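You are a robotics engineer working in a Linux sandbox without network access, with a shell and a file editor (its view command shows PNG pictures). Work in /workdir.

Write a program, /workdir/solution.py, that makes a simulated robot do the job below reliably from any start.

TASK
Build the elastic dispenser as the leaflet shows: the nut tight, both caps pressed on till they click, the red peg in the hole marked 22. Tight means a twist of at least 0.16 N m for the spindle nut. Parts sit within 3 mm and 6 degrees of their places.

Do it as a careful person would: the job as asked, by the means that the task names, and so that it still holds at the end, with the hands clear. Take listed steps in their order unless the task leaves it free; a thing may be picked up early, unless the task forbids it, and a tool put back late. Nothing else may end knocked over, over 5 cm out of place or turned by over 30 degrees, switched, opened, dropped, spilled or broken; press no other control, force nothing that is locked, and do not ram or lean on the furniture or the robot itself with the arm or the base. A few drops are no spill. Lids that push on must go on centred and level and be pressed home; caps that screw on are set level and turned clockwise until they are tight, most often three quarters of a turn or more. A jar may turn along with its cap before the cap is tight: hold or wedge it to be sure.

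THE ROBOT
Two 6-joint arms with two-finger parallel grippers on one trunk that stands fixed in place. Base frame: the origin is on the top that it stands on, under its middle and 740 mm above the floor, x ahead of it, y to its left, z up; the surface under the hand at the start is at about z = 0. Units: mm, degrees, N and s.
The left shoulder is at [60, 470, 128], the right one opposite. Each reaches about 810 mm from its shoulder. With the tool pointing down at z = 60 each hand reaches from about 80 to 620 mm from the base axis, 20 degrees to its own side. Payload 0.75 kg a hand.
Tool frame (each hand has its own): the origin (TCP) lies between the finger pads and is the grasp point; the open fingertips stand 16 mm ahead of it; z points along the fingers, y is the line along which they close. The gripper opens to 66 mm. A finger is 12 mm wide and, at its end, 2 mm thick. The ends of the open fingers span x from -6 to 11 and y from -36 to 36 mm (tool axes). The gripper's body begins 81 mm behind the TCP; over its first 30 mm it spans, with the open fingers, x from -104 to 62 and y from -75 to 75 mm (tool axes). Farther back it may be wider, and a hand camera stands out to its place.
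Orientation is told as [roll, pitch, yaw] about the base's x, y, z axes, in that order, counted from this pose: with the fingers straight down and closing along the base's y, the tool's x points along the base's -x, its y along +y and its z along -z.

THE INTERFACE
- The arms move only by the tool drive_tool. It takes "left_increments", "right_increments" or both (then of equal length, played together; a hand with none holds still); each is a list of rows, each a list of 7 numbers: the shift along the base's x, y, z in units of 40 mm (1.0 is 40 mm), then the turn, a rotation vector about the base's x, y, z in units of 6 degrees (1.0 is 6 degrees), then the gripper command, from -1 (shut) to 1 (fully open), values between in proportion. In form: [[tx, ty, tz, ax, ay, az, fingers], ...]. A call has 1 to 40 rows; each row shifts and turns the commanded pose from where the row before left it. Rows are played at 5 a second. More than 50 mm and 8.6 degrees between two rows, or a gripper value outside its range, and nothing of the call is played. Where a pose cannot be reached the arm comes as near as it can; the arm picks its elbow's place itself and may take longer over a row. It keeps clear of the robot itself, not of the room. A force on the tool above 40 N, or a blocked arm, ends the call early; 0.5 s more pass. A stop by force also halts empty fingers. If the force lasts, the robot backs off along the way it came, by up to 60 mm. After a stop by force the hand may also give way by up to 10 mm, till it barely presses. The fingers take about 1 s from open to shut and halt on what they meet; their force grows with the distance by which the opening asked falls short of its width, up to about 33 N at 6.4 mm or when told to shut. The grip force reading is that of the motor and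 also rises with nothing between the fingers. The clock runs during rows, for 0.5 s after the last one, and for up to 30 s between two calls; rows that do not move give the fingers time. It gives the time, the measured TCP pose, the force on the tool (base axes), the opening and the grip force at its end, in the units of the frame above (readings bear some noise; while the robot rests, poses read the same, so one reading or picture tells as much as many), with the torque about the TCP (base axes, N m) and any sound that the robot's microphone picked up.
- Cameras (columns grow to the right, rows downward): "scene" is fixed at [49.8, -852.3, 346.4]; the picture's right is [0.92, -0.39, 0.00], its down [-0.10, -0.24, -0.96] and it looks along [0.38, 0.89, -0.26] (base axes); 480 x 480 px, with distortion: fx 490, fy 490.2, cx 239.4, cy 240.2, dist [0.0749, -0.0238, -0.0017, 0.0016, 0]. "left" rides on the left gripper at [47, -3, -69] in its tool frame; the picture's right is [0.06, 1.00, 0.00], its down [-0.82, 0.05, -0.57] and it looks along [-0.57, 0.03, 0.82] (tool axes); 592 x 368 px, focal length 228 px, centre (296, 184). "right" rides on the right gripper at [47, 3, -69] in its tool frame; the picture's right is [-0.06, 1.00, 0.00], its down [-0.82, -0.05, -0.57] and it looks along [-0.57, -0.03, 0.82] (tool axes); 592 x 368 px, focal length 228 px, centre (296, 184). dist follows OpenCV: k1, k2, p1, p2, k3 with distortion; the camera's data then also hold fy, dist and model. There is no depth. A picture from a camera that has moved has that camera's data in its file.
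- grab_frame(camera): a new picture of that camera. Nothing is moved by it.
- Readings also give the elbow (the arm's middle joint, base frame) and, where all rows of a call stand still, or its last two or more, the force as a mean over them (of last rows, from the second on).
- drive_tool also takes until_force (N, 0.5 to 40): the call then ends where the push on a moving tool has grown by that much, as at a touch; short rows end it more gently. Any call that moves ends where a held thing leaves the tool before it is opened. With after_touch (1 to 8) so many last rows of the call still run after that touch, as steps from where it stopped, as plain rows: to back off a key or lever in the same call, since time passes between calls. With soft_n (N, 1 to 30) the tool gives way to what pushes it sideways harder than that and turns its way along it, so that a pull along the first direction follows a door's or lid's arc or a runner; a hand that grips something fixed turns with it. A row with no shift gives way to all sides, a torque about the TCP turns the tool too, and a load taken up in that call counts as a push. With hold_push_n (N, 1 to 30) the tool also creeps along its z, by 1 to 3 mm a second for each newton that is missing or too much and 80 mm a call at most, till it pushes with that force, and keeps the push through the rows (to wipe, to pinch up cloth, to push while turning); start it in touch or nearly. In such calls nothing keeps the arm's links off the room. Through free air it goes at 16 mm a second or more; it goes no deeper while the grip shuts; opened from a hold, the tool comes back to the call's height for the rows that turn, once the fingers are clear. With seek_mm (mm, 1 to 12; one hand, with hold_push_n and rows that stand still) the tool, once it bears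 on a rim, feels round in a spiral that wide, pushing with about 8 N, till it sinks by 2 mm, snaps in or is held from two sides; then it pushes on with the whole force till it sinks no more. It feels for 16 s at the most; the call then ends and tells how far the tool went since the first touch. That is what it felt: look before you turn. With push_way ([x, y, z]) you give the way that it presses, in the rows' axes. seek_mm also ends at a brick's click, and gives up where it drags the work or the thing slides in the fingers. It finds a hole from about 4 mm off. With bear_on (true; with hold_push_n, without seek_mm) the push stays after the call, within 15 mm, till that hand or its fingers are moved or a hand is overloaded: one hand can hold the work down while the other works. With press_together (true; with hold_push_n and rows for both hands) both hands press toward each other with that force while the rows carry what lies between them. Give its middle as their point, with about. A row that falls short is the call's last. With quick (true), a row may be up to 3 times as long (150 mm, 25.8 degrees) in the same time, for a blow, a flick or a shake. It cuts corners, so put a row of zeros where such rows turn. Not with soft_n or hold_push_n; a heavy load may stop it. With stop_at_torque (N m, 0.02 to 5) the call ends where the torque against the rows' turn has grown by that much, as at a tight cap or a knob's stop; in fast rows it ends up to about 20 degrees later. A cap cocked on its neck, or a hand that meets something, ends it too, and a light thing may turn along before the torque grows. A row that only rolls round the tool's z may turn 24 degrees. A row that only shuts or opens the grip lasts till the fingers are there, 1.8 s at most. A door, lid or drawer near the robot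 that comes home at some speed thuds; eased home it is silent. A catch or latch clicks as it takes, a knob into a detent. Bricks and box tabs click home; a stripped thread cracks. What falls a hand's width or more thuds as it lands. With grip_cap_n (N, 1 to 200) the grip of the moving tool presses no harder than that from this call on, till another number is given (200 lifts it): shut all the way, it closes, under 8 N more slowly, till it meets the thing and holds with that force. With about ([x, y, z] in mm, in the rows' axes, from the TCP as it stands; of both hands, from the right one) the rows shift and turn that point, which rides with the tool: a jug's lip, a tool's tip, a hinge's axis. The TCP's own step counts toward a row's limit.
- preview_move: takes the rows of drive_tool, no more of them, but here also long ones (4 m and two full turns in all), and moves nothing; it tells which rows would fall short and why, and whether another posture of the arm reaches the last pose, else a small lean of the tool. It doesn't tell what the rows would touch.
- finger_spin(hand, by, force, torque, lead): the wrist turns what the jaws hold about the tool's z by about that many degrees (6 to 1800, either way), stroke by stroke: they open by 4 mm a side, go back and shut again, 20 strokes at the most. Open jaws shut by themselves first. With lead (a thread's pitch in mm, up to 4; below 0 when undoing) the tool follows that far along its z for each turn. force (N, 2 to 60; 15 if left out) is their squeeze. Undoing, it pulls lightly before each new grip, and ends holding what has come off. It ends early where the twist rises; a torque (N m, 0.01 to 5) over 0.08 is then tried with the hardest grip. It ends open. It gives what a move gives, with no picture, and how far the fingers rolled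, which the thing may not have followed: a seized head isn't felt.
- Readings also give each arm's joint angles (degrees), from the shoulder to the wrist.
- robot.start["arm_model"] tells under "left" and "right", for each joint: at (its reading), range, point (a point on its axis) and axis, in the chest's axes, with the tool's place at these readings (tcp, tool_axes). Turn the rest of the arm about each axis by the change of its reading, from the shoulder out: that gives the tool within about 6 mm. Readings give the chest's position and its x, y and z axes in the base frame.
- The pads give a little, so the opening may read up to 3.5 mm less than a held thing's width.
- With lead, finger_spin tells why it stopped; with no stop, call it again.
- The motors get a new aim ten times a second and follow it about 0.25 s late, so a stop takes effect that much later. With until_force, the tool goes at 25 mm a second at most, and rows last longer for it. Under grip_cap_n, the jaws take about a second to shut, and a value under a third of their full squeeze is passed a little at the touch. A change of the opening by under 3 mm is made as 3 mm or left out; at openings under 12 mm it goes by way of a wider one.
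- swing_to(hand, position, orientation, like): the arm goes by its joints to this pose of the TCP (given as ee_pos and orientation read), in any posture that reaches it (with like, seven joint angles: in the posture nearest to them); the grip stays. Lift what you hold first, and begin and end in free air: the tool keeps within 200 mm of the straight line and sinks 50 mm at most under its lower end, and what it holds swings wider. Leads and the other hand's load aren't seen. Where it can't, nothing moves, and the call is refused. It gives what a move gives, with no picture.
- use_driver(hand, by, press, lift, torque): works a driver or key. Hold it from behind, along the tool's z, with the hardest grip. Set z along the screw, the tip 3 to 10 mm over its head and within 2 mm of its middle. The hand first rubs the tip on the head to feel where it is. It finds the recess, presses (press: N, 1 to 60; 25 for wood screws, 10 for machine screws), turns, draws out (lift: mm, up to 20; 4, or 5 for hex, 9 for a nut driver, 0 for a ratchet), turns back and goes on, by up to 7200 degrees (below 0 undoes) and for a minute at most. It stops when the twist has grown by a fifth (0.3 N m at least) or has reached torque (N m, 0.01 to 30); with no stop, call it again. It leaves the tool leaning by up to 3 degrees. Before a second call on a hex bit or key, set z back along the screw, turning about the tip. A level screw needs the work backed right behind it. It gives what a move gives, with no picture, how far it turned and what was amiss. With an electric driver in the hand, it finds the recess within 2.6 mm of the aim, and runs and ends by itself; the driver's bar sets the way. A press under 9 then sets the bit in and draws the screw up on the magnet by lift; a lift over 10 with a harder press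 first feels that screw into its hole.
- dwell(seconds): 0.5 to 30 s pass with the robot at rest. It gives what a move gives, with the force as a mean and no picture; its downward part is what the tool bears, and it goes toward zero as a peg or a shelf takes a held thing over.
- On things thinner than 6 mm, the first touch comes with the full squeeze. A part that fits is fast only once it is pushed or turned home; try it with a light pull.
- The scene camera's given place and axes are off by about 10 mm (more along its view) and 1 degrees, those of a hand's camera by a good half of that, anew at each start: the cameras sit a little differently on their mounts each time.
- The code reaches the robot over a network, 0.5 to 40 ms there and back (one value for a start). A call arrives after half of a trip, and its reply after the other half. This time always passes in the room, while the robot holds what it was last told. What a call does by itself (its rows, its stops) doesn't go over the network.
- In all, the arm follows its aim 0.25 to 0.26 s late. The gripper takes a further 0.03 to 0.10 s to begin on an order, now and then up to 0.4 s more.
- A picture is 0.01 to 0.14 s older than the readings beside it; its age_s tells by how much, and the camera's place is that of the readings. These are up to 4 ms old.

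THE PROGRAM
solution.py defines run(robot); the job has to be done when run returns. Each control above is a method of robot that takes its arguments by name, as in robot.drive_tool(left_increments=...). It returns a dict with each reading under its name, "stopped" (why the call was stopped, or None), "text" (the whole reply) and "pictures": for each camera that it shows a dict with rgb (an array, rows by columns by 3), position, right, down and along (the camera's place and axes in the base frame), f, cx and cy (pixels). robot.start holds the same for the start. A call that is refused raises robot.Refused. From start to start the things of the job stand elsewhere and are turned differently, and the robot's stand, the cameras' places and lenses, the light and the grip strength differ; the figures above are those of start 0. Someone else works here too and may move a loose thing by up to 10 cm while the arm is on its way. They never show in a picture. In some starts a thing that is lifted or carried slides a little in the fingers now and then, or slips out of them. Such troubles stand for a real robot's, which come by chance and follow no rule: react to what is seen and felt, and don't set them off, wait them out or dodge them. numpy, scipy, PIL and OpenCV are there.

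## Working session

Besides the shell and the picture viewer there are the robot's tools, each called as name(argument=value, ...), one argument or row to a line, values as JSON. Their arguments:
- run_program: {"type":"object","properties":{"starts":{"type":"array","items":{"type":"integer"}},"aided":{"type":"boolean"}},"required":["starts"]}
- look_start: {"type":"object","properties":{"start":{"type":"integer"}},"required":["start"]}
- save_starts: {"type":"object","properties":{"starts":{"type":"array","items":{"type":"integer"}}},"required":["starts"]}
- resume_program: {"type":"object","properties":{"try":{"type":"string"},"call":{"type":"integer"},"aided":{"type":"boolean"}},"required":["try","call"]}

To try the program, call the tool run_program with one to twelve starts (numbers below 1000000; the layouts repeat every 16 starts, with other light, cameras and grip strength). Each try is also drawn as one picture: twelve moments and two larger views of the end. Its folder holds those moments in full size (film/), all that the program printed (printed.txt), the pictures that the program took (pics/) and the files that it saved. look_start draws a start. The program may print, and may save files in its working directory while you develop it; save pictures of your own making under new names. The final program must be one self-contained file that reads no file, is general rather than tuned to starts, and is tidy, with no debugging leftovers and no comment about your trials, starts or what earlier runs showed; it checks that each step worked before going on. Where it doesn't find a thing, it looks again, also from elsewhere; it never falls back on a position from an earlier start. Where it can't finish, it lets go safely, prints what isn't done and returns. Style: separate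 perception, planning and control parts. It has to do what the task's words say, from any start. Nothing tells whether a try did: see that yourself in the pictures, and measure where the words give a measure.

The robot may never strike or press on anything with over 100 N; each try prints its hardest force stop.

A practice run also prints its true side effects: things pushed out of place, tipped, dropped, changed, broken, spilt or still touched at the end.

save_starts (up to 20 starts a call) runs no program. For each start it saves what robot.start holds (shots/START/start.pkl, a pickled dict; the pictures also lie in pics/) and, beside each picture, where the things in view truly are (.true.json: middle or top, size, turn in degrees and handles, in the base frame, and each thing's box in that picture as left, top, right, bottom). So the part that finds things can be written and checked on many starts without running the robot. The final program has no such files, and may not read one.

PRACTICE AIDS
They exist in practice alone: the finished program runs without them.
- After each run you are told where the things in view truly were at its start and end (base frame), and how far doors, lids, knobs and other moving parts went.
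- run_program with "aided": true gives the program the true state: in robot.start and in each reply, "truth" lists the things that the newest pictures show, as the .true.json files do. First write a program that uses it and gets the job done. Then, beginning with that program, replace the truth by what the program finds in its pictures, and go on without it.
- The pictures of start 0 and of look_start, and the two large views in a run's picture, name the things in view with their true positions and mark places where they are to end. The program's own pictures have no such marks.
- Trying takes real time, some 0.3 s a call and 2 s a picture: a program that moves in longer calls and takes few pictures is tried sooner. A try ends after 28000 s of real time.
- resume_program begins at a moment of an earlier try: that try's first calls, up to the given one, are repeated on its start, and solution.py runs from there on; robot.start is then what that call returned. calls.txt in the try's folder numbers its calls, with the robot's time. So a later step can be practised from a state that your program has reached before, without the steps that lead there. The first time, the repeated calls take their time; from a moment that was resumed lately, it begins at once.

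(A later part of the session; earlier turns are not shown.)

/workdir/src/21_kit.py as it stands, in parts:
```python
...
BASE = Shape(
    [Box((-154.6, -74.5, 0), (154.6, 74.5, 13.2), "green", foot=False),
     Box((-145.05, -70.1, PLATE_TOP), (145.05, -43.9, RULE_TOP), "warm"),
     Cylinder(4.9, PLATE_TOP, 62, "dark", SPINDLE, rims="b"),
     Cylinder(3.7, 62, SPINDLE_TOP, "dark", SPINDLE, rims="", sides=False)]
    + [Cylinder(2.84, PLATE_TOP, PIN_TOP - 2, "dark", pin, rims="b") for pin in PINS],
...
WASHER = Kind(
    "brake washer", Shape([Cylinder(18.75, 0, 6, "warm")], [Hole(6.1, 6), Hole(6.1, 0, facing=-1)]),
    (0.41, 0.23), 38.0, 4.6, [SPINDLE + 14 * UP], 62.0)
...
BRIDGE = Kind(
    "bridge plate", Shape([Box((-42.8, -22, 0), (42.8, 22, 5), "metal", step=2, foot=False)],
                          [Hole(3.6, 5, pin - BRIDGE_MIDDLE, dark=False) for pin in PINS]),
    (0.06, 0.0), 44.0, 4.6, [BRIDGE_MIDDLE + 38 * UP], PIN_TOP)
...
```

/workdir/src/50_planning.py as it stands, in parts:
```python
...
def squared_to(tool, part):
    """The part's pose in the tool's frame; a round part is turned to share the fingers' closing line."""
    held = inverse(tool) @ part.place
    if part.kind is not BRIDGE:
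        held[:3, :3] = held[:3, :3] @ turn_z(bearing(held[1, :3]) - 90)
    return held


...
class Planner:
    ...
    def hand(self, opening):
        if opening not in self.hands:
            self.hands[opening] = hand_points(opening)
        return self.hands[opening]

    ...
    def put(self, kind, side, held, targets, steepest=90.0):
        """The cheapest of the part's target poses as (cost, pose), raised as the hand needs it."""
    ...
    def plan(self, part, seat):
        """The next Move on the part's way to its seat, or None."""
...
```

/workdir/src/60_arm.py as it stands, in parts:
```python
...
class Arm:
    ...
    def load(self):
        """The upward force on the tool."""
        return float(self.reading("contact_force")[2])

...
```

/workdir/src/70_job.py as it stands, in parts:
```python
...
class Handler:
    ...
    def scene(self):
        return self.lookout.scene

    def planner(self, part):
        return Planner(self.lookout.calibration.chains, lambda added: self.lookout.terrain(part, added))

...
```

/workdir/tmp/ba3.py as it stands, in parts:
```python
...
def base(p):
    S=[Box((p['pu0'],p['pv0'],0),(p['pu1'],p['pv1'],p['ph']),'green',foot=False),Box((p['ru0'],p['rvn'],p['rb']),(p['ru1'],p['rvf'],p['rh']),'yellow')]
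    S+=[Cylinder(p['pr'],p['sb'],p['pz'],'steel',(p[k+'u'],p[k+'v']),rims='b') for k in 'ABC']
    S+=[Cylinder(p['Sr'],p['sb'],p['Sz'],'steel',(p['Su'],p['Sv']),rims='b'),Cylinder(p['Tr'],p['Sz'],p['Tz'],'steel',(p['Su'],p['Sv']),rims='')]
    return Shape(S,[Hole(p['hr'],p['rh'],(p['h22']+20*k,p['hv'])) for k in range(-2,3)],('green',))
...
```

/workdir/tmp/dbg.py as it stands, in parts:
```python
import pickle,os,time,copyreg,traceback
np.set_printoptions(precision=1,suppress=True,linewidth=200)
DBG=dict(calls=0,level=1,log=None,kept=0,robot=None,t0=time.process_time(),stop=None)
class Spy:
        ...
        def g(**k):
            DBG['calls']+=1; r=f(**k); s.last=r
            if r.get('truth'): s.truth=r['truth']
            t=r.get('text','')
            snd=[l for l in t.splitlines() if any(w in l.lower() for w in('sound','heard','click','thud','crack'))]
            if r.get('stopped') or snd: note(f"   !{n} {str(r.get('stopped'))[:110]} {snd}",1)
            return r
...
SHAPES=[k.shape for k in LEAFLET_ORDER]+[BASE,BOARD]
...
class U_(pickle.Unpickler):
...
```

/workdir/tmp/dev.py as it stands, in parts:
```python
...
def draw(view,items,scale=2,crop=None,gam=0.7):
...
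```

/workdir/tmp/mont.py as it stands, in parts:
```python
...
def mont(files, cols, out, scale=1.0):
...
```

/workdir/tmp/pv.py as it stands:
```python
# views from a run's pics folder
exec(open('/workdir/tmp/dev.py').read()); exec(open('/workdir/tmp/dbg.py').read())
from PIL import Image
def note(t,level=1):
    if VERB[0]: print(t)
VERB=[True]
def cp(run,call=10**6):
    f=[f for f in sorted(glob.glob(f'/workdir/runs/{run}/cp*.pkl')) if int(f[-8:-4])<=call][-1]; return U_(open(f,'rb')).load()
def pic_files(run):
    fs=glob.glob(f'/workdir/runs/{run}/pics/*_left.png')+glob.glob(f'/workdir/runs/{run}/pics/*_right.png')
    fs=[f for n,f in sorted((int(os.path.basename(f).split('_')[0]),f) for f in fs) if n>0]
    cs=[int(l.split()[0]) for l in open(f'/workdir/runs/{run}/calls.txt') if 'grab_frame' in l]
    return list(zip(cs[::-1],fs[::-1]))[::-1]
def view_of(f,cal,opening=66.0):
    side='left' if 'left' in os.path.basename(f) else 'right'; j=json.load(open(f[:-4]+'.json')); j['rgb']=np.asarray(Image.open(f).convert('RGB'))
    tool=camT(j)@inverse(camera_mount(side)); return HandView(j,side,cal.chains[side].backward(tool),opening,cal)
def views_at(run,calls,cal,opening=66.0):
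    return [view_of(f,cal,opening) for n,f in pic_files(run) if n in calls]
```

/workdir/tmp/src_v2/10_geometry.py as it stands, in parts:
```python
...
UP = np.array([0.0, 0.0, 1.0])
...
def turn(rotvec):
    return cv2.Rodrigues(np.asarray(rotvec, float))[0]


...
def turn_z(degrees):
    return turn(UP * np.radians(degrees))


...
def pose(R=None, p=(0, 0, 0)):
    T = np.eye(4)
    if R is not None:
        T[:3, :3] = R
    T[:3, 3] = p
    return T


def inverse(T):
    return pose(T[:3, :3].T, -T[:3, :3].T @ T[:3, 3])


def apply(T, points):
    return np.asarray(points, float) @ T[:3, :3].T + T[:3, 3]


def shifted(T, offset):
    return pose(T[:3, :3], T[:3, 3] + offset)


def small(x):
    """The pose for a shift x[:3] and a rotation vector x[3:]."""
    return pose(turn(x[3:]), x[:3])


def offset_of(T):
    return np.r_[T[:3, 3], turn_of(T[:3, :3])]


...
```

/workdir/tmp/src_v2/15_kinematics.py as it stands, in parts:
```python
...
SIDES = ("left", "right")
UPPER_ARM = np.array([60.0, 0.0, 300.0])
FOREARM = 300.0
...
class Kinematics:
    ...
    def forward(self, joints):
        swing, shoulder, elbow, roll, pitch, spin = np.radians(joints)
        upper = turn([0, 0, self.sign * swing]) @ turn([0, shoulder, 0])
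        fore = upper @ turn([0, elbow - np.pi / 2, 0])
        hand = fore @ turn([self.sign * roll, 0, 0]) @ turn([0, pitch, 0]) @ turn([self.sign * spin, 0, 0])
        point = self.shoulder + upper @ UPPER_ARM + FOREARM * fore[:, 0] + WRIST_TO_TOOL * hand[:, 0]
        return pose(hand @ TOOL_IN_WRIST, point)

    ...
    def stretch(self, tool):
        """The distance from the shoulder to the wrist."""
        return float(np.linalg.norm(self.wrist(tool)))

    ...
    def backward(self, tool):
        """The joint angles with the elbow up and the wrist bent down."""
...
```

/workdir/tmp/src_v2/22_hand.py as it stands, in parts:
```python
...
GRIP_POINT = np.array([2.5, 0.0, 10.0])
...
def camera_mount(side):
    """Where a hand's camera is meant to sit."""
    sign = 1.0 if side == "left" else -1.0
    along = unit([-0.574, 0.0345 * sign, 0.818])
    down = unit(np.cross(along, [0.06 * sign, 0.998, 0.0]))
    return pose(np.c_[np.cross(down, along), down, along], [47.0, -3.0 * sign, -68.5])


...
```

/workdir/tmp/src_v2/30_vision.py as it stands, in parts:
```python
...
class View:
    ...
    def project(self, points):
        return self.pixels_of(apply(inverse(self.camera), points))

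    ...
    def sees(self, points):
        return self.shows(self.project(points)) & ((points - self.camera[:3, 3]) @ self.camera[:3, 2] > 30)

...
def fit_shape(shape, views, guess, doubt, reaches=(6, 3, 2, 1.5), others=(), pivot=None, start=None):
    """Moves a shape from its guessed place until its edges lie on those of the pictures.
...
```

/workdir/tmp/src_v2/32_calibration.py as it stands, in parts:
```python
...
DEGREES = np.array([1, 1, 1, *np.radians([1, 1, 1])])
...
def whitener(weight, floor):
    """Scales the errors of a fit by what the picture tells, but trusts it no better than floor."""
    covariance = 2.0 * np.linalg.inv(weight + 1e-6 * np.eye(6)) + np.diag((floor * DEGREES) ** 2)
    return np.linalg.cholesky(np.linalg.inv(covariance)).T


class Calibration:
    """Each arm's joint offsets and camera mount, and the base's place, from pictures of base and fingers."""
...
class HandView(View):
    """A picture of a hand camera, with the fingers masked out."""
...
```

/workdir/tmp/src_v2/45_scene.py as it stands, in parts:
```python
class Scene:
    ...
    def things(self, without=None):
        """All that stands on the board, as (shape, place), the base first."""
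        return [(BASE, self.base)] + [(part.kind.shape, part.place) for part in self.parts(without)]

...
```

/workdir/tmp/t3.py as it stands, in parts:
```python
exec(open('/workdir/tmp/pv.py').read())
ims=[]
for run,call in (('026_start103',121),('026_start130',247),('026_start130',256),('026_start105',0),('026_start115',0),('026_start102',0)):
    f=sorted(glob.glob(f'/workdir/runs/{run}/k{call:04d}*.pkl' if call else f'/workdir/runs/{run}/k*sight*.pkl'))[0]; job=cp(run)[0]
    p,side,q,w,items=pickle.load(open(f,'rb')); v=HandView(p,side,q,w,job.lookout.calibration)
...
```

View /workdir/tmp/m.png

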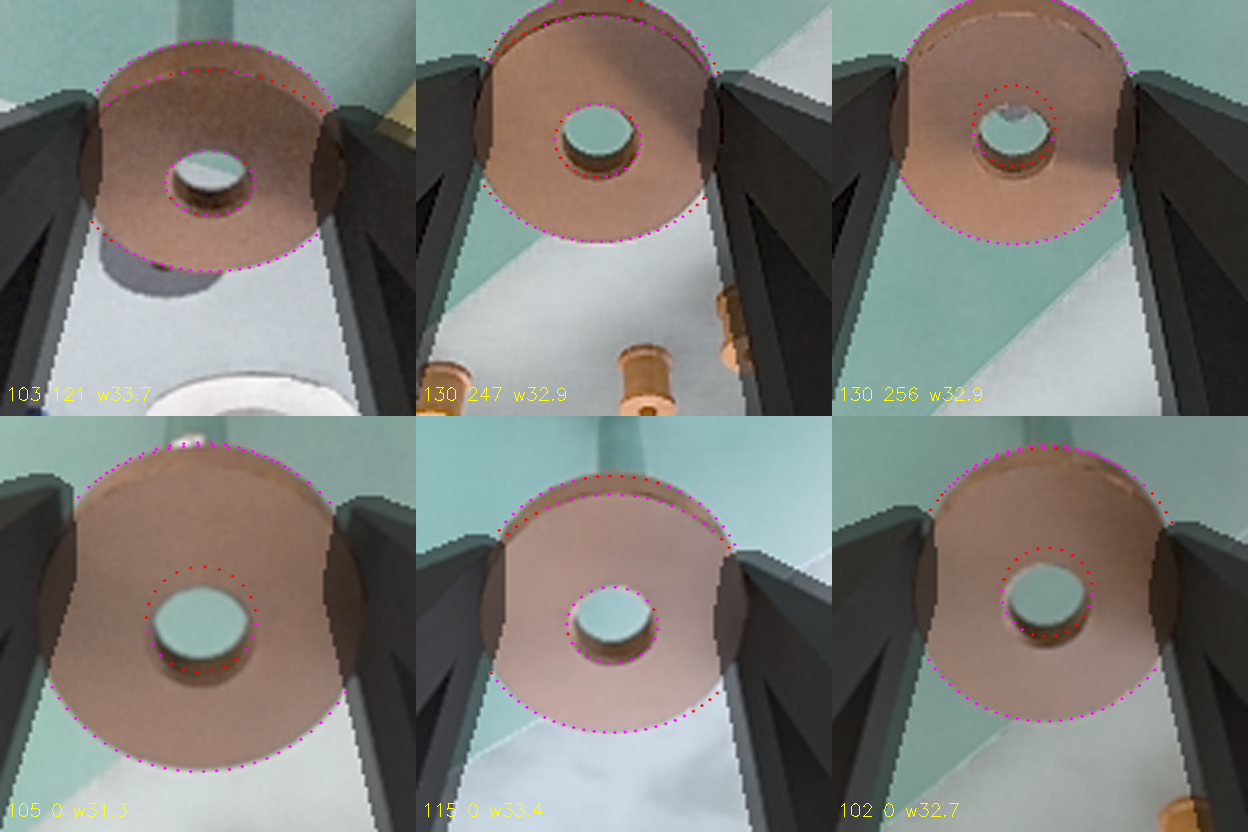

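```bash
cd /workdir && cat > tmp/t4.py <<'EOF'
exec(open('/workdir/tmp/pv.py').read())
for call,kind in ((1,WASHER),(965,BRIDGE)):
    job=cp('026_start103',max(call,124))[0]; L=job.lookout; sc=L.scene
    part=[p for p in sc.loose if p.kind is kind][0]
    if kind is WASHER: part.place=pose(p=(489,162,20))
    P=job.handler.planner(part); m=P.plan(part,sc.base@pose(p=kind.seats[0])); held=squared_to(m.pick,part)
    c,t=P.put(kind,m.side,held,m.targets); T=t@inverse(held); ch=P.chains[m.side]
    print(m.side,m.cost,m.final,'pick stretch',ch.stretch(m.pick),'put',ch.stretch(T),ch.stretch(shifted(T,45*UP)),ch.backward(T),'rise',t[2,3]-12-kind.seats[0][2], 'grip h',apply(inverse(held),GRIP_POINT))
for run,call in (('026_start101',51),('026_start102',405)):
    for l in open(f'/workdir/runs/{run}/dbg.txt'):
        if 'stock' in l and int(l.split()[0])<420: print(run,' '.join(w for w in l.replace('[ ','[').replace('  ',' ').split('] ')[0:1])[:330])
EOF
export OMP_NUM_THREADS=1 OPENBLAS_NUM_THREADS=1; python tmp/t4.py; for r in 101 105 115 124 103; do awk '/== red peg/{p=1} p' runs/026_start$r/dbg.txt | grep -v "base s\|stock" | awk '/hover red/{p=1} p' | cut -c1-90 | head -24; echo; done | grep -v "base near"
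```

```text
left 3.8533761277541396 True pick stretch 507.5659481072999 put 558.8270431452343 569.3101054446696 [63.8 44.9 56.8  1.5 62.3 -5.3] rise 4.0373213671932895 grip h [-0.   0.   4.6]
right 5.605773830773595 True pick stretch 383.3404478122661 put 564.4257632258335 576.2413132394506 [ 62.6  44.5  54.   10.2  64.  149.2] rise 4.4707655123151895 grip h [0.  0.  4.6]
026_start101 50 stock cover[496 -401  19]t1m0.85 plate[251 -334  26]t1m1.00 roll[416 201 28]t1m0.78 nut[356 -454  8]t3m0.95 washer[486 54 27]t2m0.89 roller[522 -163  22]t1m1.11 roller[445 -260  23]t0m1.04 roller[497 -41 27]t1m1.02 cap[301 -426  20]t1m0.86 cap[313 -335  21]t1m0.84 peg[452 -104  34]t1m0.80

026_start101 125 stock cover[496 -401  19]t1m0.83 plate[252 -334  26]t1m1.00 roll[418 202 26]t8m0.79 nut[357 -454  4]t4m0.69 roller[497 -41 29]t1m1.10 roller[445 -261  23]t1m1.08 roller[228 -576  26]t83m0.59 cap[313 -335  21]t1m0.82 cap[302 -425  3]t1m0.65 peg[452 -103  29]t2m0.84

026_start101 185 stock cover[496 -401  20]t1m0.76 plate[251 -334  26]t1m1.00 roll[418 202 25]t4m0.82 nut[356 -454  8]t6m0.96 roller[522 -163  21]t1m1.10 roller[445 -260  23]t1m1.08 roller[498 -41 28]t1m0.99 cap[300 -426  21]t1m0.84 cap[313 -335  21]t1m0.83 peg[452 -104  35]t1m0.73

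026_start101 217 stock turntable[259 161 31]t4m0.68 cover[496 -402  19]t1m0.83 plate[252 -335  26]t1m1.00 roll[417 202 26]t8m0.72 nut[357 -455  8]t7m0.69 roller[497 -42 28]t0m1.08 roller[445 -260  22]t1m1.04 roller[524 -163  14]t3m0.70 cap[313 -335  20]t1m0.86 cap[302 -426  4]t1m0.64 peg[452 -102  29]t1m0.89

026_start101 327 stock cover[496 -402  20]t1m0.83 plate[251 -334  26]t1m1.00 roll[480 195 26]t2m0.75 nut[357 -455  7]t6m0.90 roller[521 -163  21]t1m1.11 roller[498 -41 27]t2m1.06 roller[445 -260  23]t1m1.05 cap[301 -426  21]t1m0.85 cap[313 -335  21]t1m0.85 peg[452 -104  34]t1m0.79

026_start102 50 stock turntable[290 289 33]t1m1.06 cover[427 -338  20]t12m1.06 roll[491 369 30]t1m1.07 nut[364 -165  20]t2m1.06 washer[502 165 24]t1m1.05 roller[530 -116  26]t1m1.09 roller[496 -44 24]t2m1.05 roller[517 51 24]t1m1.05 cap[313 -198  21]t0m0.87 cap[318 -236  21]t1m0.82 peg[465 -100  32]t1m0.86

026_start102 184 stock cover[428 -338  19]t11m0.80 plate[259 -220  27]t0m0.99 roll[491 368 28]t1m1.05 nut[363 -165  19]t3m1.06 roller[516 51 25]t1m1.08 roller[497 -44 23]t1m1.05 roller[532 -116  23]t1m1.03 cap[313 -198  21]t0m0.88 cap[318 -237  22]t1m0.81 peg[465 -100  32]t0m0.84

026_start102 283 stock cover[428 -339  19]t11m1.05 plate[259 -220  27]t1m1.00 nut[363 -165  22]t1m0.95 roller[496 -44 24]t2m1.08 roller[530 -116  26]t0m1.08 roller[517 52 24]t1m1.01 cap[318 -236  22]t1m0.85 cap[313 -198  21]t2m0.82 peg[465 -100  31]t1m0.89

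026_start102 343 stock cover[426 -341  19]t11m1.05 plate[259 -220  26]t1m0.99 nut[364 -165  20]t1m1.07 roller[530 -116  25]t1m1.12 roller[516 51 24]t1m1.08 roller[495 -44 24]t1m1.05 cap[313 -198  22]t1m0.83 cap[318 -236  22]t0m0.82 peg[465 -100  32]t0m0.85

026_start102 405 stock plate[259 -220  27]t1m1.00 nut[364 -165  19]t3m1.08 roller[516 51 25]t1m1.07 roller[496 -44 25]t0m1.05 roller[534 -116  20]t2m0.73 cap[313 -198  22]t0m0.88 cap[318 -237  22]t2m0.81 peg[465 -100  31]t1m0.81

1051 == hover red peg  clock 1704.6 cpu 330
1052   lower [ 0.8 -0.3 14.8] F[0. 0. 0.]
1053   lower [ 1.3  0.3 13.2] F[1. 0. 1.]
1054   lower [-0.2  1.   9.9] F[ 1. -0.  1.]
1055   lower [-0.7 -0.1  6.6] F[-0.  1.  1.]
1056   lower [0.3 0.2 3.3] F[1. 1. 2.]
1057   lower [ 0.1  0.5 -0.7] F[0. 1. 2.]
1057 entered [0.1 0.5 5.3] F[0. 1. 2.]
1058   lower [0.2 0.4 1.7] F[0. 0. 2.]
1059   lower [ 0.1  0.1 -0.4] F[1. 1. 2.]
1059 down -0.4 [0.1 0.1 0.3] F[1. 1. 2.]
1065 seat None None
1065 TROUBLE the red peg is not down on its seat
1098 TROUBLE the base is not where it was
1126 TROUBLE the base was not found
1158 seat peg[ 294 -161   45]t1m0.87 [-0.   0.2 -0.9]
1158 == fasten red peg  clock 1888.2 cpu 366
1161 press right lean 0 peg[ 294 -161   45]t1m0.81 moved [ 0.1 -0.1 -0.2]
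1163   lower [ 0.  -0.2 16.1] F[-0.  1.  1.]
1164   lower [ 0.3 -0.6 12.1] F[-1. -0.  2.]

743 == hover red peg  clock 1167.9 cpu 176
744   lower [-0.3  0.7 12.1] F[ 1.  3. -0.]
745   lower [-1.  -0.7  7.4] F[3. 5. 1.]
746   lower [-0.6 -0.3  7. ] F[0. 2. 0.]
747   lower [-0.4  0.1  0.2] F[3. 7. 1.]
747 entered [-0.4  0.1  6.2] F[3. 7. 1.]
748   lower [0.2 0.5 2.1] F[0. 2. 0.]
749   lower [0.4 0.5 2.2] F[ 0.  0. -1.]
750   lower [0.7 1.2 2. ] F[2. 5. 4.]
751   lower [0.9 1.4 1.8] F[3. 5. 3.]
752   lower [0.9 1.5 1.8] F[3. 5. 4.]
753 down 1.8 [1.2 1.8 3.2] F[3. 5. 0.]
759 seat None None
759 TROUBLE the red peg is not down on its seat
792 seat None None
797 inspect peg[380 464   8]t5m0.00
797 TROUBLE the red peg is not where it was
829 seat None None

979 == hover red peg  clock 1590.7 cpu 267
980   lower [ 0.3 -0.2 11.1] F[ 1. -2.  1.]
981   lower [-0.4  1.3  7.5] F[-2.  3.  0.]
982   lower [ 0.2 -0.1  5.8] F[ 1. -1.  2.]
983   lower [-0.1 -0.1  2.2] F[-1.  1.  1.]
984   lower [ 0.4 -0.3  0.4] F[-0. -1.  1.]
984 entered [ 0.4 -0.3  6.4] F[-0. -1.  1.]
985   lower [ 0.6 -0.1  2. ] F[-0. -2.  1.]
986   lower [ 0.6 -0.1  0.2] F[-1. -0.  0.]
986 down 0.2 [ 0.6 -0.1  0.9] F[-1. -0.  0.]
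992 seat peg[313  -2  49]t2m0.87 [-0.7  1.3  2.6]
992 == fasten red peg  clock 1607.2 cpu 267
995 press left lean 0 peg[312  -2  48]t2m0.80 moved [-1.   0.1 -0.2]
997   lower [ 0.4  0.1 13.4] F[ 2. -2.  1.]
998   lower [-0.1 -0.8 10.6] F[1. 0. 0.]
999   lower [-0.1  0.6  6.9] F[-1.  2.  0.]
1000   lower [-0.3  0.8  3. ] F[-1.  2.  0.]
1001   lower [ 0.1  0.1 -0. ] F[ 1. -1.  0.]
1001 == press red peg  clock 1617.7 cpu 268
1002   push [ 0.3 -0.5 -1.3] lean 0.2 F[ 0. -0.  1.] clicks 1
1003   push [ 0.3 -0.3 -3.2] lean 0.2 F[ 0. -0.  1.] clicks 1
1004   push [-0.  -0.3 -4.7] lean 0.2 F[ 1. -0.  7.] clicks 1

851 == hover red peg  clock 1356.5 cpu 263
852   lower [ 1.3 -0.5 13.2] F[ 1. -4.  1.]
853   lower [-0.1  0.1 13. ] F[ 0. -1.  2.]
854   lower [-0.  -0.1 11.7] F[-0. -0.  1.]
855   lower [ 0.2 -0.2  7.5] F[ 1. -2.  1.]
856   lower [ 0.3 -0.3  5.1] F[ 1. -4.  2.]
857   lower [ 0.1 -0.5  1.3] F[-1.  0.  0.]
858   lower [-0.3 -0.5  1. ] F[-0. -1.  2.]
859   lower [ 0.2 -0.2 -0.4] F[ 1. -4.  1.]
859 entered [ 0.2 -0.2  5.6] F[ 1. -4.  1.]
860   lower [ 0.5 -0.   0.2] F[ 0. -2.  2.]
860 down 0.2 [ 0.5 -0.   0.9] F[ 0. -2.  2.]
867 seat peg[303 -55  45]t0m0.93 [-0.8  0.2 -1.3]
867 == fasten red peg  clock 1379.6 cpu 265
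870 press right lean 0 peg[303 -55  45]t1m0.85 moved [ 0.1 -0.3 -0.2]
872   lower [-0.6 -0.2 16.8] F[-1. -2. -0.]
873   lower [ 1.   0.3 15.2] F[0. 1. 2.]
874   lower [ 0.8  0.1 11.5] F[1. 0. 1.]
875   lower [-0.2  0.3  7.4] F[1. 0. 1.]
876   lower [-0.5 -1.   3.6] F[0. 0. 1.]
877   lower [-0.2 -0.2  0.6] F[1. 0. 1.]
877 == press red peg  clock 1390.8 cpu 265

1373 == hover red peg  clock 2178.2 cpu 361
1374   lower [ 0.9  0.4 17.6] F[2. 3. 1.]
1375   lower [ 0.8  0.5 16. ] F[1. 2. 1.]
1376   lower [-0.1  1.3 16.1] F[1. 3. 1.]
1377   lower [ 0.2 -0.5 10.6] F[2. 4. 0.]
1378   lower [-0.2  0.  10.5] F[-0. -0. -1.]
1379   lower [-0.1  0.2 10.8] F[-1. -2.  0.]
1380   lower [0.9 1.5 8.4] F[ 1.  2. -0.]
1381   lower [0.3 0.5 4.5] F[2. 4. 1.]
1382   lower [-0.8  0.9  1.6] F[ 2.  4. -0.]
1383   lower [-0.8  0.8  1.6] F[ 2.  4. -0.]
1384   lower [-0.9  0.6  1. ] F[2. 4. 1.]
1385   lower [-0.9  0.5  0.7] F[2. 4. 1.]
1386 entered [-0.9  0.8  6. ] F[3. 6. 1.]
1387   lower [-0.9  0.8  4.8] F[-0. -0.  0.]
1388   lower [-1.   0.8  0.6] F[-0. -0.  1.]
1388 down 0.6 [-1.   0.8  1.3] F[-0. -0.  1.]
1395 seat peg[389 103  45]t1m0.82 [ 0.  -0.6 -1.4]
1395 == fasten red peg  clock 2207.7 cpu 362
1398 press left lean 0 peg[389 104  44]t1m0.82 moved [-0.3  0.4 -0.2]
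1400   lower [ 0.3  0.2 19.7] F[-0.  2.  1.]
1401   lower [ 0.1  0.4 14.9] F[-2.  1. -1.]
```

```bash
cd /workdir && cat > tmp/t5.py <<'EOF'
exec(open('/workdir/tmp/pv.py').read())
ims=[]
for run,call in (('026_start101',1065),('026_start115',1018),('026_start105',759),('026_start103',1218),('026_start115',590),('026_start130',279)):
  for f in sorted(glob.glob(f'/workdir/runs/{run}/k{call:04d}*.pkl')):
    job=cp(run,call)[0]
    p,side,q,w,items=pickle.load(open(f,'rb')); v=HandView(p,side,q,w,job.lookout.calibration)
    it=[(SHAPES[k],T) for k,T in items]
    fit=fit_shape(BASE,[v],it[1][1],(4,4,4,.5,.5,1),(10,6,3,2,1.5),job.lookout.scene.things()[1:]); v.camera=it[1][1]@inverse(fit.place)@v.camera
    c=v.project(it[0][1][:3,3]+8*UP)
    im=draw(v,it,3,(c[0]-50,c[1]-50,100,100),0.8); cv2.putText(im,run[-3:]+f' {call}',(5,290),0,.6,(0,255,255)); ims.append(im)
mont(ims,4,'/workdir/tmp/m.png')
EOF
export OMP_NUM_THREADS=1 OPENBLAS_NUM_THREADS=1; python tmp/t5.py
```

```text
(no output)
```

View /workdir/tmp/m.png

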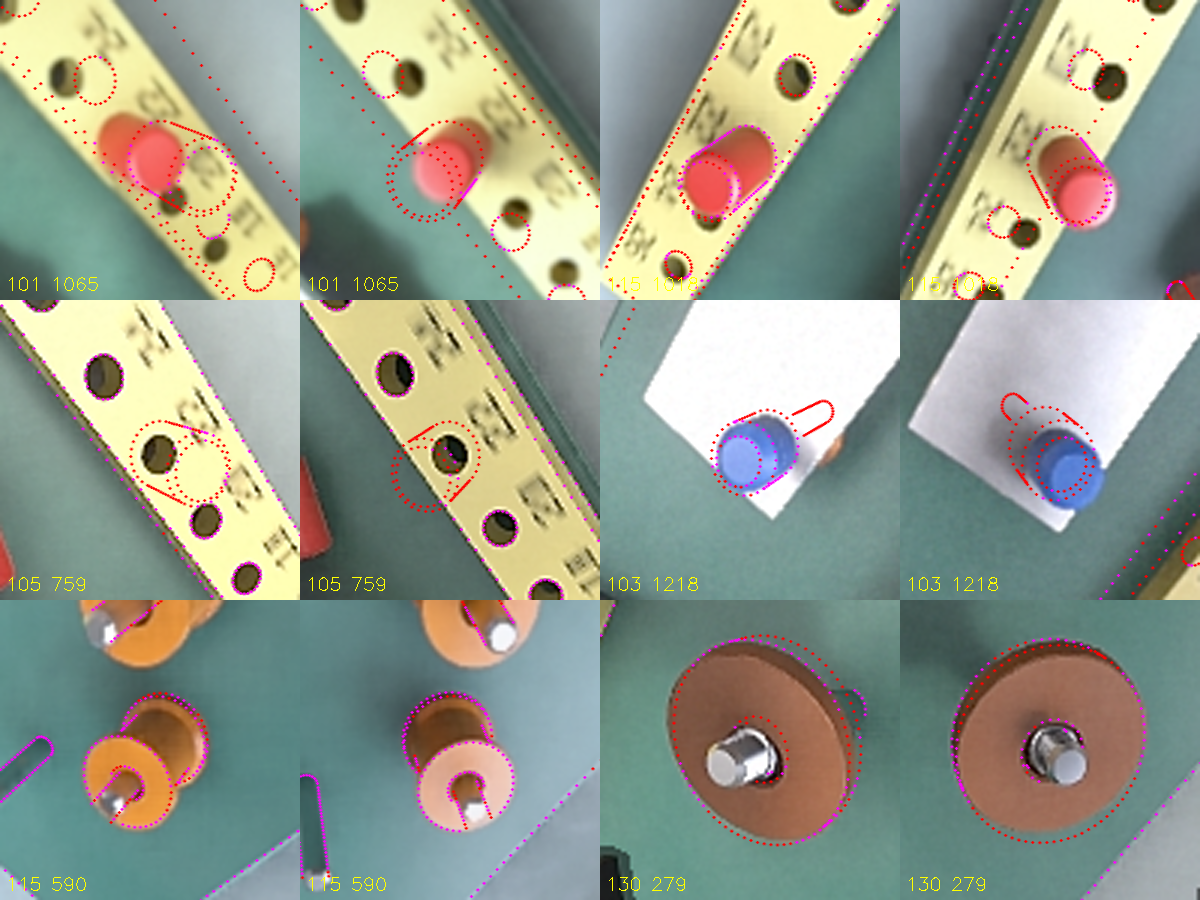

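```bash
cd /workdir && cat > tmp/c1.py <<'EOF'
exec(open('/workdir/tmp/pv.py').read())
for run in sys.argv[1:]:
    cps=sorted(glob.glob(f'/workdir/runs/{run}/cp*.pkl')); out=[]; t0=time.time()
    jobs={}
    first=[f for f in cps if int(f[-8:-4])>0][0]; base0=U_(open(first,'rb')).load()[0].lookout.scene.base
    for call,f in pic_files(run):
        c=max([int(g[-8:-4]) for g in cps if int(g[-8:-4])<=call]+[int(first[-8:-4])])
        if c not in jobs: jobs={c:cp(run,c)[0]}
        L=jobs[c].lookout; sc=L.scene; v=view_of(f,L.calibration)
        pts=apply(base0,[(u,w,20) for u in(-140,-70,0,70,140) for w in(-60,0,60)])
        if v.sees(pts).sum()<5 or np.linalg.norm(v.camera[:3,3]-base0[:3,3])>430 or v.camera[2,3]<150: continue
        if any(np.abs(v.joints-o[2]).max()<1.5 and v.side==o[1] for o in out[:]) and call>60 and sum(np.abs(v.joints-o[2]).max()<1.5 and v.side==o[1] for o in out)>1: continue
        best=None; others=sc.things()[1:1+len(sc.fitted)]
        for d in ((0,0,0),(0,7,0),(0,-7,0),(7,0,0),(-7,0,0)):
            fit=fit_shape(BASE,[v],base0,(20,20,20,5,5,5),(10,6,3,2,1.5,1.5),others,start=base0@pose(p=d))
            if best is None or fit.count>best.count: best=fit
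            if best.support>0.93: break
        if best.support>0.82 and best.count>200: out.append((call,v.side,v.joints,inverse(v.camera)@best.place,best.weight,best.support,best.count))
    pickle.dump((out,L.calibration.errors,L.calibration.finger_sightings,base0),open(f'/workdir/tmp/sight_{run}.pkl','wb')); print(run,len(out),round(time.time()-t0))
EOF
export OMP_NUM_THREADS=1 OPENBLAS_NUM_THREADS=1; (python tmp/c1.py 026_start101 026_start102 026_start103 026_start105 &  python tmp/c1.py 026_start113 026_start115 026_start124 026_start130; wait)
```

```text
026_start113 59 24
026_start115 85 55
026_start124 77 33
026_start130 36 10
026_start101 81 46
026_start102 55 27
026_start103 86 42
026_start105 78 34
```

```bash
cd /workdir && cat > tmp/c2.py <<'EOF'
exec(open('/workdir/tmp/pv.py').read())
CH={s:Kinematics(s) for s in SIDES}
def torques(ch,q):
    swing,sh,el,roll,pitch,spin=np.radians(q); upper=turn([0,0,ch.sign*swing])@turn([0,sh,0]); fore=upper@turn([0,el-np.pi/2,0]); r=fore@turn([ch.sign*roll,0,0]); hand=r@turn([0,pitch,0])
    E=upper@UPPER_ARM; W=E+FOREARM*fore[:,0]; H=W+90*hand[:,0]; g=-UP
    ms=[(0.8,E/2),(0.5,E),(0.6,(E+W)/2),(0.9,H)]
    t=lambda ax,o,k:sum(m*ax@np.cross(p-o,g) for m,p in ms[k:])/100
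    return np.array([0,t(upper[:,1],0*E,0),t(upper[:,1],E,2),t(ch.sign*fore[:,0],W,3),t(r[:,1],W,3),0])
def feats(ch,q,model):
    t=torques(ch,q); F=[]
    if 'e' in model: F+=[np.eye(6)[j]*(t[j]-(6,3.5,0,0)[j-1])/(3,1.5,.3,.3)[j-1] for j in (1,2,3,4)]
    if 'b' in model: F+=[np.eye(6)[j]*np.tanh(t[j]/0.04) for j in (3,4)]
    if 's' in model: F+=[np.eye(6)[j]*(q[j]-(50,10,80,0,90,0)[j])/(30,30,30,20,20,90)[j] for j in range(6)]
    return np.array(F).reshape(-1,6)
def fit(run,side,model,sel=None,verbose=False):
    out,err,fing,base0=pickle.load(open(f'/workdir/tmp/sight_{run}.pkl','rb'))
    S=[o for o in out if o[1]==side]; ch=CH[side]; Fs=[feats(ch,o[2],model) for o in S]; n=len(Fs[0])
    W=[whitener(o[4],np.array([.3,.3,.3,.1,.1,.1])) for o in S]; fg=[f for f in fing if f[0]==side]
    late=[o[0]>{'101':450,'103':750}.get(run[-3:],1e9) for o in S]
    def errs(x):
        mount=camera_mount(side)@small(x[6:12]*DEGREES); R=[]
        for o,F,l in zip(S,Fs,late):
            b=base0@pose(turn_z(x[-1]*l),(x[-3]*l,x[-2]*l,0))
            R.append(offset_of(inverse(ch.forward(o[2]+x[:6]+x[12:12+n]@F)@mount@o[3])@b))
        return R,mount
    def res(x):
        R,mount=errs(x); M=[w@r for i,(w,r) in enumerate(zip(W,R)) if sel is None or sel(S[i])]+[s@offset_of(inverse(mount@seen)) for _,seen,s in fg]
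        return np.concatenate([m/(1+m@m/30)**.25 for m in M]+[x[:12]/Calibration.DOUBT/2,x[12:12+n]/0.7,x[-3:]/5])
    x=least_squares(res,np.r_[err[side],np.zeros(n+3)],method='lm',ftol=1e-4,xtol=1e-4).x
    R,_=errs(x); m=np.array([np.linalg.norm(w@r) for w,r in zip(W,R)])
    return x[12:12+n],m,np.array(R),S
if __name__=='__main__':
  for run in sys.argv[1:]:
    for side in SIDES:
        t=f'{run[-3:]} {side[0]}'
        for model in ('','e','b','eb','s'):
            c,m,R,S=fit(run,side,model); t+=f' |{model} {np.median(m):.1f} {np.percentile(m,90):.1f}'+(f' {c.round(2)}' if model=='eb' else '')
        print(t,len(S),flush=True)
EOF
export OMP_NUM_THREADS=1 OPENBLAS_NUM_THREADS=1; sed -i 's/^np.set_printoptions(precision=1/np.set_printoptions(precision=2/' tmp/dbg.py; (python tmp/c2.py 026_start101 026_start102 026_start103 026_start105 &  python tmp/c2.py 026_start113 026_start115 026_start124 026_start130; wait)
```

```text
113 l | 3.0 4.2 |e 2.5 3.0 |b 2.8 4.1 |eb 2.4 3.0 [ 0.12 -0.72  0.29  0.19 -0.15 -0.06] |s 2.3 3.1 31
101 l | 3.9 8.5 |e 3.7 8.2 |b 3.4 7.3 |eb 3.3 8.1 [-0.01 -0.22  0.13 -0.13 -0.    0.17] |s 3.6 7.7 33
113 r | 6.5 8.4 |e 5.4 8.8 |b 6.6 8.9 |eb 5.1 9.1 [ 0.18 -1.03  0.23  0.02 -0.06  0.11] |s 4.9 8.7 28
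101 r | 1.5 2.2 |e 1.6 2.1 |b 1.5 2.2 |eb 1.5 2.2 [ 0.03 -0.03  0.07 -0.02 -0.04  0.01] |s 1.4 2.1 48
115 l | 1.6 2.2 |e 1.5 2.1 |b 1.6 2.2 |eb 1.5 2.2 [-0.01  0.05  0.04 -0.    0.01 -0.01] |s 1.6 2.1 47
115 r | 1.7 2.4 |e 1.6 2.5 |b 1.7 2.7 |eb 1.6 2.5 [ 0.    0.15  0.1  -0.08 -0.07 -0.  ] |s 1.6 2.4 38
102 l | 1.5 2.1 |e 1.4 2.0 |b 1.4 2.0 |eb 1.4 2.1 [-0.02  0.13 -0.01 -0.03  0.05 -0.  ] |s 1.4 2.0 31
102 r | 2.0 2.7 |e 1.9 2.7 |b 2.0 2.7 |eb 1.7 2.7 [-0.1  -0.6   0.29 -0.12 -0.22  0.14] |s 2.1 2.7 24
124 l | 4.6 7.1 |e 4.3 6.9 |b 4.4 7.5 |eb 4.1 6.7 [ 0.13 -0.36  0.2   0.07 -0.08 -0.03] |s 4.3 6.8 33
124 r | 2.9 4.3 |e 2.7 3.7 |b 2.8 4.2 |eb 2.7 3.8 [ 0.12 -0.1   0.1  -0.01 -0.06  0.01] |s 2.5 3.7 44
103 l | 3.8 5.5 |e 3.6 5.0 |b 3.8 5.4 |eb 3.7 5.0 [ 0.08  0.42  0.01 -0.11  0.04  0.05] |s 3.6 4.7 48
130 l | 2.6 3.4 |e 2.5 3.3 |b 2.6 3.4 |eb 2.5 3.3 [-0.02 -0.46  0.07  0.08 -0.02 -0.02] |s 2.3 3.2 20
130 r | 3.1 3.6 |e 3.0 3.3 |b 3.2 3.6 |eb 2.8 3.3 [ 0.02 -0.22  0.25 -0.01 -0.05  0.67] |s 2.8 3.3 16
103 r | 5.2 8.8 |e 5.1 8.6 |b 5.2 8.7 |eb 5.3 8.3 [ 0.02  0.05  0.27  0.19 -0.14 -0.09] |s 5.4 8.2 38
105 l | 3.4 5.3 |e 2.9 4.5 |b 3.0 5.6 |eb 2.9 4.9 [ 0.09 -0.06  0.25  0.14 -0.08 -0.07] |s 3.0 4.4 31
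105 r | 2.9 5.1 |e 2.7 4.3 |b 3.0 4.7 |eb 2.7 4.3 [ 0.13  0.2   0.11 -0.1  -0.01 -0.  ] |s 2.7 3.9 47
```

```bash
cd /workdir && cat > tmp/c3.py <<'EOF'
import sys; sys.argv=sys.argv[:1]
exec(open('/workdir/tmp/c2.py').read())
np.set_printoptions(precision=1)
for run,side in (('026_start113','right'),('026_start124','left')):
    c,m,R,S=fit(run,side,'')
    print(run,side)
    for o,r,mm in list(zip(S,R,m))[:24]:
        seen=o[3]; print(o[0],o[2].round().astype(int),f'm{mm:.1f} s{o[5]:.2f} n{o[6]} d{np.linalg.norm(seen[:3,3]):.0f}',r[:3],np.degrees(r[3:]))
    print([ (r,json.load(open(pic_files(run)[k][1][:-4]+'.json'))['f']) for k,r in ((0,'r'),(20,'l'))])
EOF
export OMP_NUM_THREADS=1 OPENBLAS_NUM_THREADS=1; python tmp/c3.py
```

```text
026_start113 right
3 [63 10 66 -1 88 60] m7.8 s0.99 n875 d378 [1.4 0.8 0.8] [-0.8  0.3 -0.4]
5 [ 69  13  81 -13  68 140] m6.3 s0.97 n616 d280 [ 1.  -0.6  0.8] [-1.1 -0.1 -0.5]
7 [45 19 85 24 68 41] m3.8 s0.96 n792 d236 [0.3 0.  0.2] [-0.6  0.2 -0.1]
9 [ 59  -5 107   1  43  -2] m11.4 s0.98 n664 d302 [-1.   1.4  3. ] [-0.3  0.3 -0.5]
11 [  52    8   94   14   55 -132] m8.7 s0.94 n645 d260 [-1.  -1.   1.9] [-0.3  0.7 -0.1]
13 [ 74  25  70 -21  80 -30] m8.3 s0.95 n593 d255 [-1.3 -1.   1.4] [-0.8  0.6 -0.3]
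23 [72  5 83  2 93 71] m5.6 s0.99 n562 d385 [-1.3 -0.6  1.6] [-0.7  0.3 -0.2]
25 [49  9 77  1 94 48] m5.8 s0.97 n710 d352 [ 1.5 -0.4  0.7] [-1.   0.2 -0.2]
88 [73 17 73  1 91 48] m7.3 s0.99 n751 d341 [-1.2 -0.7  2.1] [-0.7  0.3 -0.3]
90 [53 20 68  2 93 27] m5.1 s0.96 n726 d298 [ 0.7 -0.3  0.3] [-1.   0.1 -0.2]
262 [ 19  32  63  23  91 -16] m15.2 s0.97 n457 d379 [ 4.2 -1.6 -2.7] [ 0.3 -0.  -0.1]
301 [69 -2 88  2 95 94] m4.2 s1.00 n411 d406 [-1.2 -1.7  1.5] [-0.9  0.6  0.1]
303 [44  3 82  1 96 69] m6.9 s0.94 n271 d379 [ 1.7 -0.9 -1.1] [-1.  -0.1 -0.2]
323 [ 30  21  86  23  81 -21] m6.5 s0.97 n437 d311 [ 1.  -1.5 -0.9] [-0.5  0.3 -0.1]
325 [ 53  18  87 -10  77  10] m4.7 s0.95 n364 d265 [-0.1 -0.8  0.8] [-0.9  0.3 -0.2]
345 [ 56  37  59  23  89 -14] m6.6 s0.99 n451 d196 [-0.7 -1.   1.8] [-0.7  0.3 -0.2]
347 [ 76  35  61 -10  86   7] m7.9 s0.98 n563 d238 [-1.3 -1.2  1.4] [-0.6  0.4 -0.3]
608 [ 43  36  59  25  81 -14] m6.6 s0.85 n349 d207 [ 1.1 -0.6 -1.5] [-0.6  0.4 -0.2]
610 [ 61  34  61 -11  78   6] m4.9 s0.93 n310 d193 [ 0.2 -0.6  0.5] [-0.9  0.4 -0.3]
646 [ 39  40  51  24  88 -13] m8.0 s0.86 n390 d228 [ 1.7 -1.1 -1.8] [-0.2  0.2 -0. ]
648 [ 57  38  53 -11  86   5] m6.0 s0.83 n308 d195 [ 0.7 -0.6 -0.5] [-0.9  0.3 -0.3]
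661 [71  6 82  1 93 71] m5.5 s0.92 n515 d381 [-1.1 -1.   1.4] [-0.8  0.3 -0.1]
663 [49 10 77  2 94 48] m5.1 s0.91 n550 d351 [ 1.2 -0.9  0.2] [-1.3 -0.  -0.2]
702 [72 18 72  2 91 47] m7.0 s0.92 n545 d337 [-1.6 -1.   2.1] [-0.7  0.3 -0.2]
[('r', 227.5), ('l', 227.5)]
026_start124 left
28 [64 11 65 -1 89 61] m6.5 s0.99 n862 d374 [-1.1  0.8  1. ] [-0.5 -0.3  0.3]
30 [ 65   4  93 -14  65 142] m4.5 s0.93 n416 d283 [-0.6 -0.3  1.1] [-0.9 -0.1  0.4]
32 [39 10 97 25 65 38] m2.3 s0.93 n733 d249 [-0.   0.1 -0. ] [-0.1 -0.3  0.1]
34 [ 55 -13 116   0  43   0] m6.4 s0.98 n716 d314 [0.7 0.7 1.2] [-0.1 -0.3  0.4]
36 [  46   -1  106   16   53 -134] m4.1 s0.94 n751 d273 [ 0.4 -0.6  0.7] [-0.1 -0.3  0.1]
38 [ 71  15  84 -22  76 -26] m7.1 s0.96 n708 d262 [ 1.1 -0.9  0.8] [-0.6 -0.4  0.3]
48 [68 -4 94  0 91 68] m6.3 s0.98 n412 d390 [ 1.5 -0.3  0.6] [-0.5 -0.5  0.1]
50 [43  1 87  0 92 43] m5.3 s0.97 n786 d357 [-0.6 -1.1 -0.7] [-0.5 -0.3  0.3]
78 [71  8 86  0 87 95] m6.1 s0.97 n640 d337 [ 0.9 -0.2  1. ] [-0.6 -0.3  0.2]
80 [48 11 80  0 88 73] m4.7 s0.94 n408 d289 [-0.6 -0.7  0. ] [-0.9 -0.2  0.3]
96 [ 34  30  69  21  86 -17] m5.3 s0.95 n461 d244 [-0.5 -1.2 -1.1] [-0.3 -0.3  0.2]
103 [31 21 58  0 97  5] m9.5 s0.89 n367 d375 [-1.  -1.3 -3.8] [-0.3 -0.5  0.3]
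113 [36 -6 92  0 94 10] m4.4 s0.99 n571 d417 [-0.6 -1.1 -1.1] [-0.6 -0.2  0.3]
152 [69 -4 94  0 91 68] m6.2 s0.97 n399 d389 [ 1.5 -0.3  0.5] [-0.5 -0.5  0.1]
154 [43  1 87  0 92 42] m5.1 s0.94 n770 d359 [-0.8 -1.1 -0.3] [-0.5 -0.3  0.2]
156 [ 34  30  69  21  86 -17] m4.6 s0.97 n480 d244 [-0.2 -0.7 -1.4] [-0.2 -0.3  0.2]
171 [70  7 86  0 87 95] m6.6 s0.96 n636 d337 [ 1.2 -0.2  0.8] [-0.6 -0.4  0.2]
173 [49 11 81  0 88 73] m4.5 s0.92 n399 d288 [-0.6 -0.7  0.2] [-0.9 -0.2  0.3]
193 [ 32  37  57  21  90 -14] m6.9 s0.98 n521 d249 [-0.6 -1.  -1.9] [-0.  -0.4  0.3]
195 [ 52  35  60 -12  88   6] m3.4 s0.87 n240 d200 [-0.5 -0.2  0.3] [ 0.1 -0.2  0.3]
248 [ 30 -13 121  19  82 -32] m8.5 s0.97 n787 d401 [ 1.8 -1.6  1.3] [-0.1 -0.4  0.1]
250 [ 72 -17 122 -12  78  16] m11.7 s0.96 n762 d401 [ 3.2 -1.7  1. ] [-0.5 -0.5  0.2]
284 [ 33  29  62  21  94 -15] m4.2 s0.86 n523 d287 [-0.1 -0.5 -1.5] [ 0.  -0.5  0.3]
286 [ 56  27  63 -12  92   6] m4.6 s0.98 n392 d254 [-0.6 -0.8  0. ] [-1.2 -0.3  0.3]
[('r', 227.5), ('l', 227.5)]
```

```bash
cd /workdir && cat > tmp/c4.py <<'EOF'
import sys; RUNS=sys.argv[1:]; sys.argv=sys.argv[:1]
exec(open('/workdir/tmp/c2.py').read())
def fit2(run,side,model):
    out,err,fing,base0=pickle.load(open(f'/workdir/tmp/sight_{run}.pkl','rb'))
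    S=[o for o in out if o[1]==side]; ch=CH[side]; Fs=[feats(ch,o[2],model) for o in S]; n=len(Fs[0])
    W=[whitener(o[4],np.array([.3,.3,.3,.1,.1,.1])) for o in S]; fg=[f for f in fing if f[0]==side]
    late=[o[0]>{'101':450,'103':750}.get(run[-3:],1e9) for o in S]; sh=pose(p=ch.shoulder)
    def errs(x):
        mount=camera_mount(side)@small(x[6:12]*DEGREES); R=[]; A=sh@small(x[12:18]*DEGREES)@inverse(sh)
        for o,F,l in zip(S,Fs,late):
            b=base0@pose(turn_z(x[-1]*l),(x[-3]*l,x[-2]*l,0))
            R.append(offset_of(inverse(A@ch.forward(o[2]+x[:6]+x[18:18+n]@F)@mount@o[3])@b))
        return R,mount
    def res(x):
        R,mount=errs(x); M=[w@r for w,r in zip(W,R)]+[s@offset_of(inverse(mount@seen)) for _,seen,s in fg]
        return np.concatenate([m/(1+m@m/30)**.25 for m in M]+[x[:12]/Calibration.DOUBT/2,x[12:18]/(8,8,8,2,2,.01),x[18:18+n]/0.7,x[-3:]/5])
    x=least_squares(res,np.r_[err[side],np.zeros(n+9)],method='lm',ftol=1e-4,xtol=1e-4).x
    R,_=errs(x); m=np.array([np.linalg.norm(w@r) for w,r in zip(W,R)])
    return x,m,np.array(R),S
np.set_printoptions(precision=1)
for run in RUNS:
    for side in SIDES:
        x,m,R,S=fit2(run,side,''); x2,m2,_,_=fit2(run,side,'eb')
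        print(run[-3:],side[0],f'{np.median(m):.1f} {np.percentile(m,90):.1f} | eb {np.median(m2):.1f} {np.percentile(m2,90):.1f}','q',x[:6],'frame',x[12:17],'eb',np.round(x2[18:24]*10).astype(int),flush=True)
EOF
export OMP_NUM_THREADS=1 OPENBLAS_NUM_THREADS=1; (python tmp/c4.py 026_start101 026_start102 026_start103 026_start105 > tmp/a.txt &  python tmp/c4.py 026_start113 026_start115 026_start124 026_start130 > tmp/b.txt; wait); cat tmp/a.txt tmp/b.txt; python - <<'EOF'
import pickle,glob
for f in sorted(glob.glob('/workdir/shots/*/start.pkl'))[:6]:
    s=pickle.load(open(f,'rb')); print(f.split('/')[3],{k:v for k,v in s.items() if 'chest' in k})
EOF
```

```text
101 l 1.5 2.8 | eb 1.3 2.8 q [ 1.  -0.6  0.  -2.2 -3.1 -2.7] frame [-6.2 -3.  -0.3  0.2  0.9] eb [ 0 -2  0  1  0  0]
101 r 1.2 1.8 | eb 1.0 1.7 q [ 0.9  0.3 -0.3 -3.9  0.2 -3.9] frame [-1.4  1.6  1.5 -0.2  0.3] eb [1 1 0 0 0 0]
102 l 1.4 2.0 | eb 1.3 2.0 q [-0.  -0.3  0.  -0.5 -1.   0.4] frame [ 1.   0.4 -0.7  0.4  0.2] eb [0 1 0 0 0 0]
102 r 1.0 2.6 | eb 1.0 2.6 q [-0.5 -0.3 -0.2  2.6 -1.8  0.9] frame [ 0.5 -0.7  1.7  0.   0.6] eb [0 0 0 0 0 0]
103 l 2.9 4.8 | eb 2.8 4.6 q [-0.9  0.3 -0.2  2.3 -2.1 -4.2] frame [ 1.1  2.3 -5.6 -0.2 -0.8] eb [ 1  2  1 -1  0  0]
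103 r 4.4 6.8 | eb 4.5 6.5 q [-0.5 -0.1 -0.1  3.4 -1.9  3.9] frame [ 7.1 -4.3 -1.7  0.1 -0.3] eb [ 0 -3  2  2  0 -1]
105 l 2.3 3.6 | eb 2.1 3.2 q [-0.8 -0.3  0.1  3.4 -2.1  3.3] frame [-2.   0.3 -0.3 -0.2  0.6] eb [ 0  0  1  1  0 -1]
105 r 2.3 4.0 | eb 2.3 3.7 q [-0.2  0.6 -0.2 -0.1 -0.7  0.4] frame [-0.8 -2.3  3.3  0.2  0.3] eb [ 0  3  2 -1 -1  0]
113 l 2.0 2.7 | eb 1.9 2.6 q [-0.1  0.4 -0.3  1.7 -0.9 -1.6] frame [-2.4  1.6  0.2 -0.2  0.3] eb [ 0 -4  0  1  0  0]
113 r 1.5 2.1 | eb 1.4 2.0 q [ 0.1 -0.5 -0.5 -1.9 -0.1 -0. ] frame [-7.   0.4  1.6  0.2  1.4] eb [1 2 0 0 0 0]
115 l 1.3 2.1 | eb 1.4 2.1 q [-0.2 -0.2  0.1 -0.1 -0.7  0.7] frame [-0.4 -0.5 -0.7  0.3  0.1] eb [0 0 0 0 0 0]
115 r 1.4 2.1 | eb 1.4 2.1 q [-0.4 -0.2  0.3  2.  -2.   0.9] frame [ 1.1 -1.2  1.4 -0.2 -0. ] eb [ 0  1  0 -1  0  0]
124 l 1.8 2.7 | eb 1.6 2.7 q [-0.3 -0.5 -0.5 -0.   0.3  0.4] frame [-6.1 -2.8 -1.4 -0.1  1. ] eb [ 1 -2 -1  1  1  0]
124 r 2.2 3.4 | eb 2.1 3.1 q [ 0.8  0.5 -0.2 -2.2  0.2  1. ] frame [-2.  -0.9  3.   0.2  0.3] eb [ 1  0  1  0 -1  0]
130 l 1.2 1.7 | eb 1.2 1.6 q [ 1.3 -0.3 -0.1 -2.7  1.3 -0.2] frame [-3.1 -1.5 -0.9  0.2  0.5] eb [ 0 -2  0  0  0  0]
130 r 1.5 2.4 | eb 1.5 2.8 q [-0.8  0.2 -0.2  1.   3.1 -2. ] frame [-4.3 -0.6  2.   0.3  0.3] eb [0 0 2 1 0 3]
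0 {'chest position': [0.1, 0.2, 127.9], 'chest axes': [[1.0, -0.0002, 0.0], [0.0002, 1.0, 0.0], [0.0, 0.0, 1.0]]}
1 {'chest position': [-0.0, 0.0, 127.9], 'chest axes': [[1.0, -0.0002, 0.0], [0.0002, 1.0, 0.0], [0.0, 0.0, 1.0]]}
10 {'chest position': [-0.1, 0.1, 128.0], 'chest axes': [[1.0, -0.0002, 0.0], [0.0002, 1.0, 0.0], [0.0, 0.0, 1.0]]}
11 {'chest position': [0.0, -0.0, 128.1], 'chest axes': [[1.0, 0.0, 0.0], [0.0, 1.0, 0.0], [0.0, 0.0, 1.0]]}
12 {'chest position': [0.1, -0.0, 128.0], 'chest axes': [[1.0, -0.0002, 0.0], [0.0002, 1.0, 0.0], [0.0, 0.0, 1.0]]}
13 {'chest position': [-0.2, 0.2, 127.8], 'chest axes': [[1.0, 0.0, 0.0], [0.0, 1.0, 0.0], [0.0, 0.0, 1.0]]}
```

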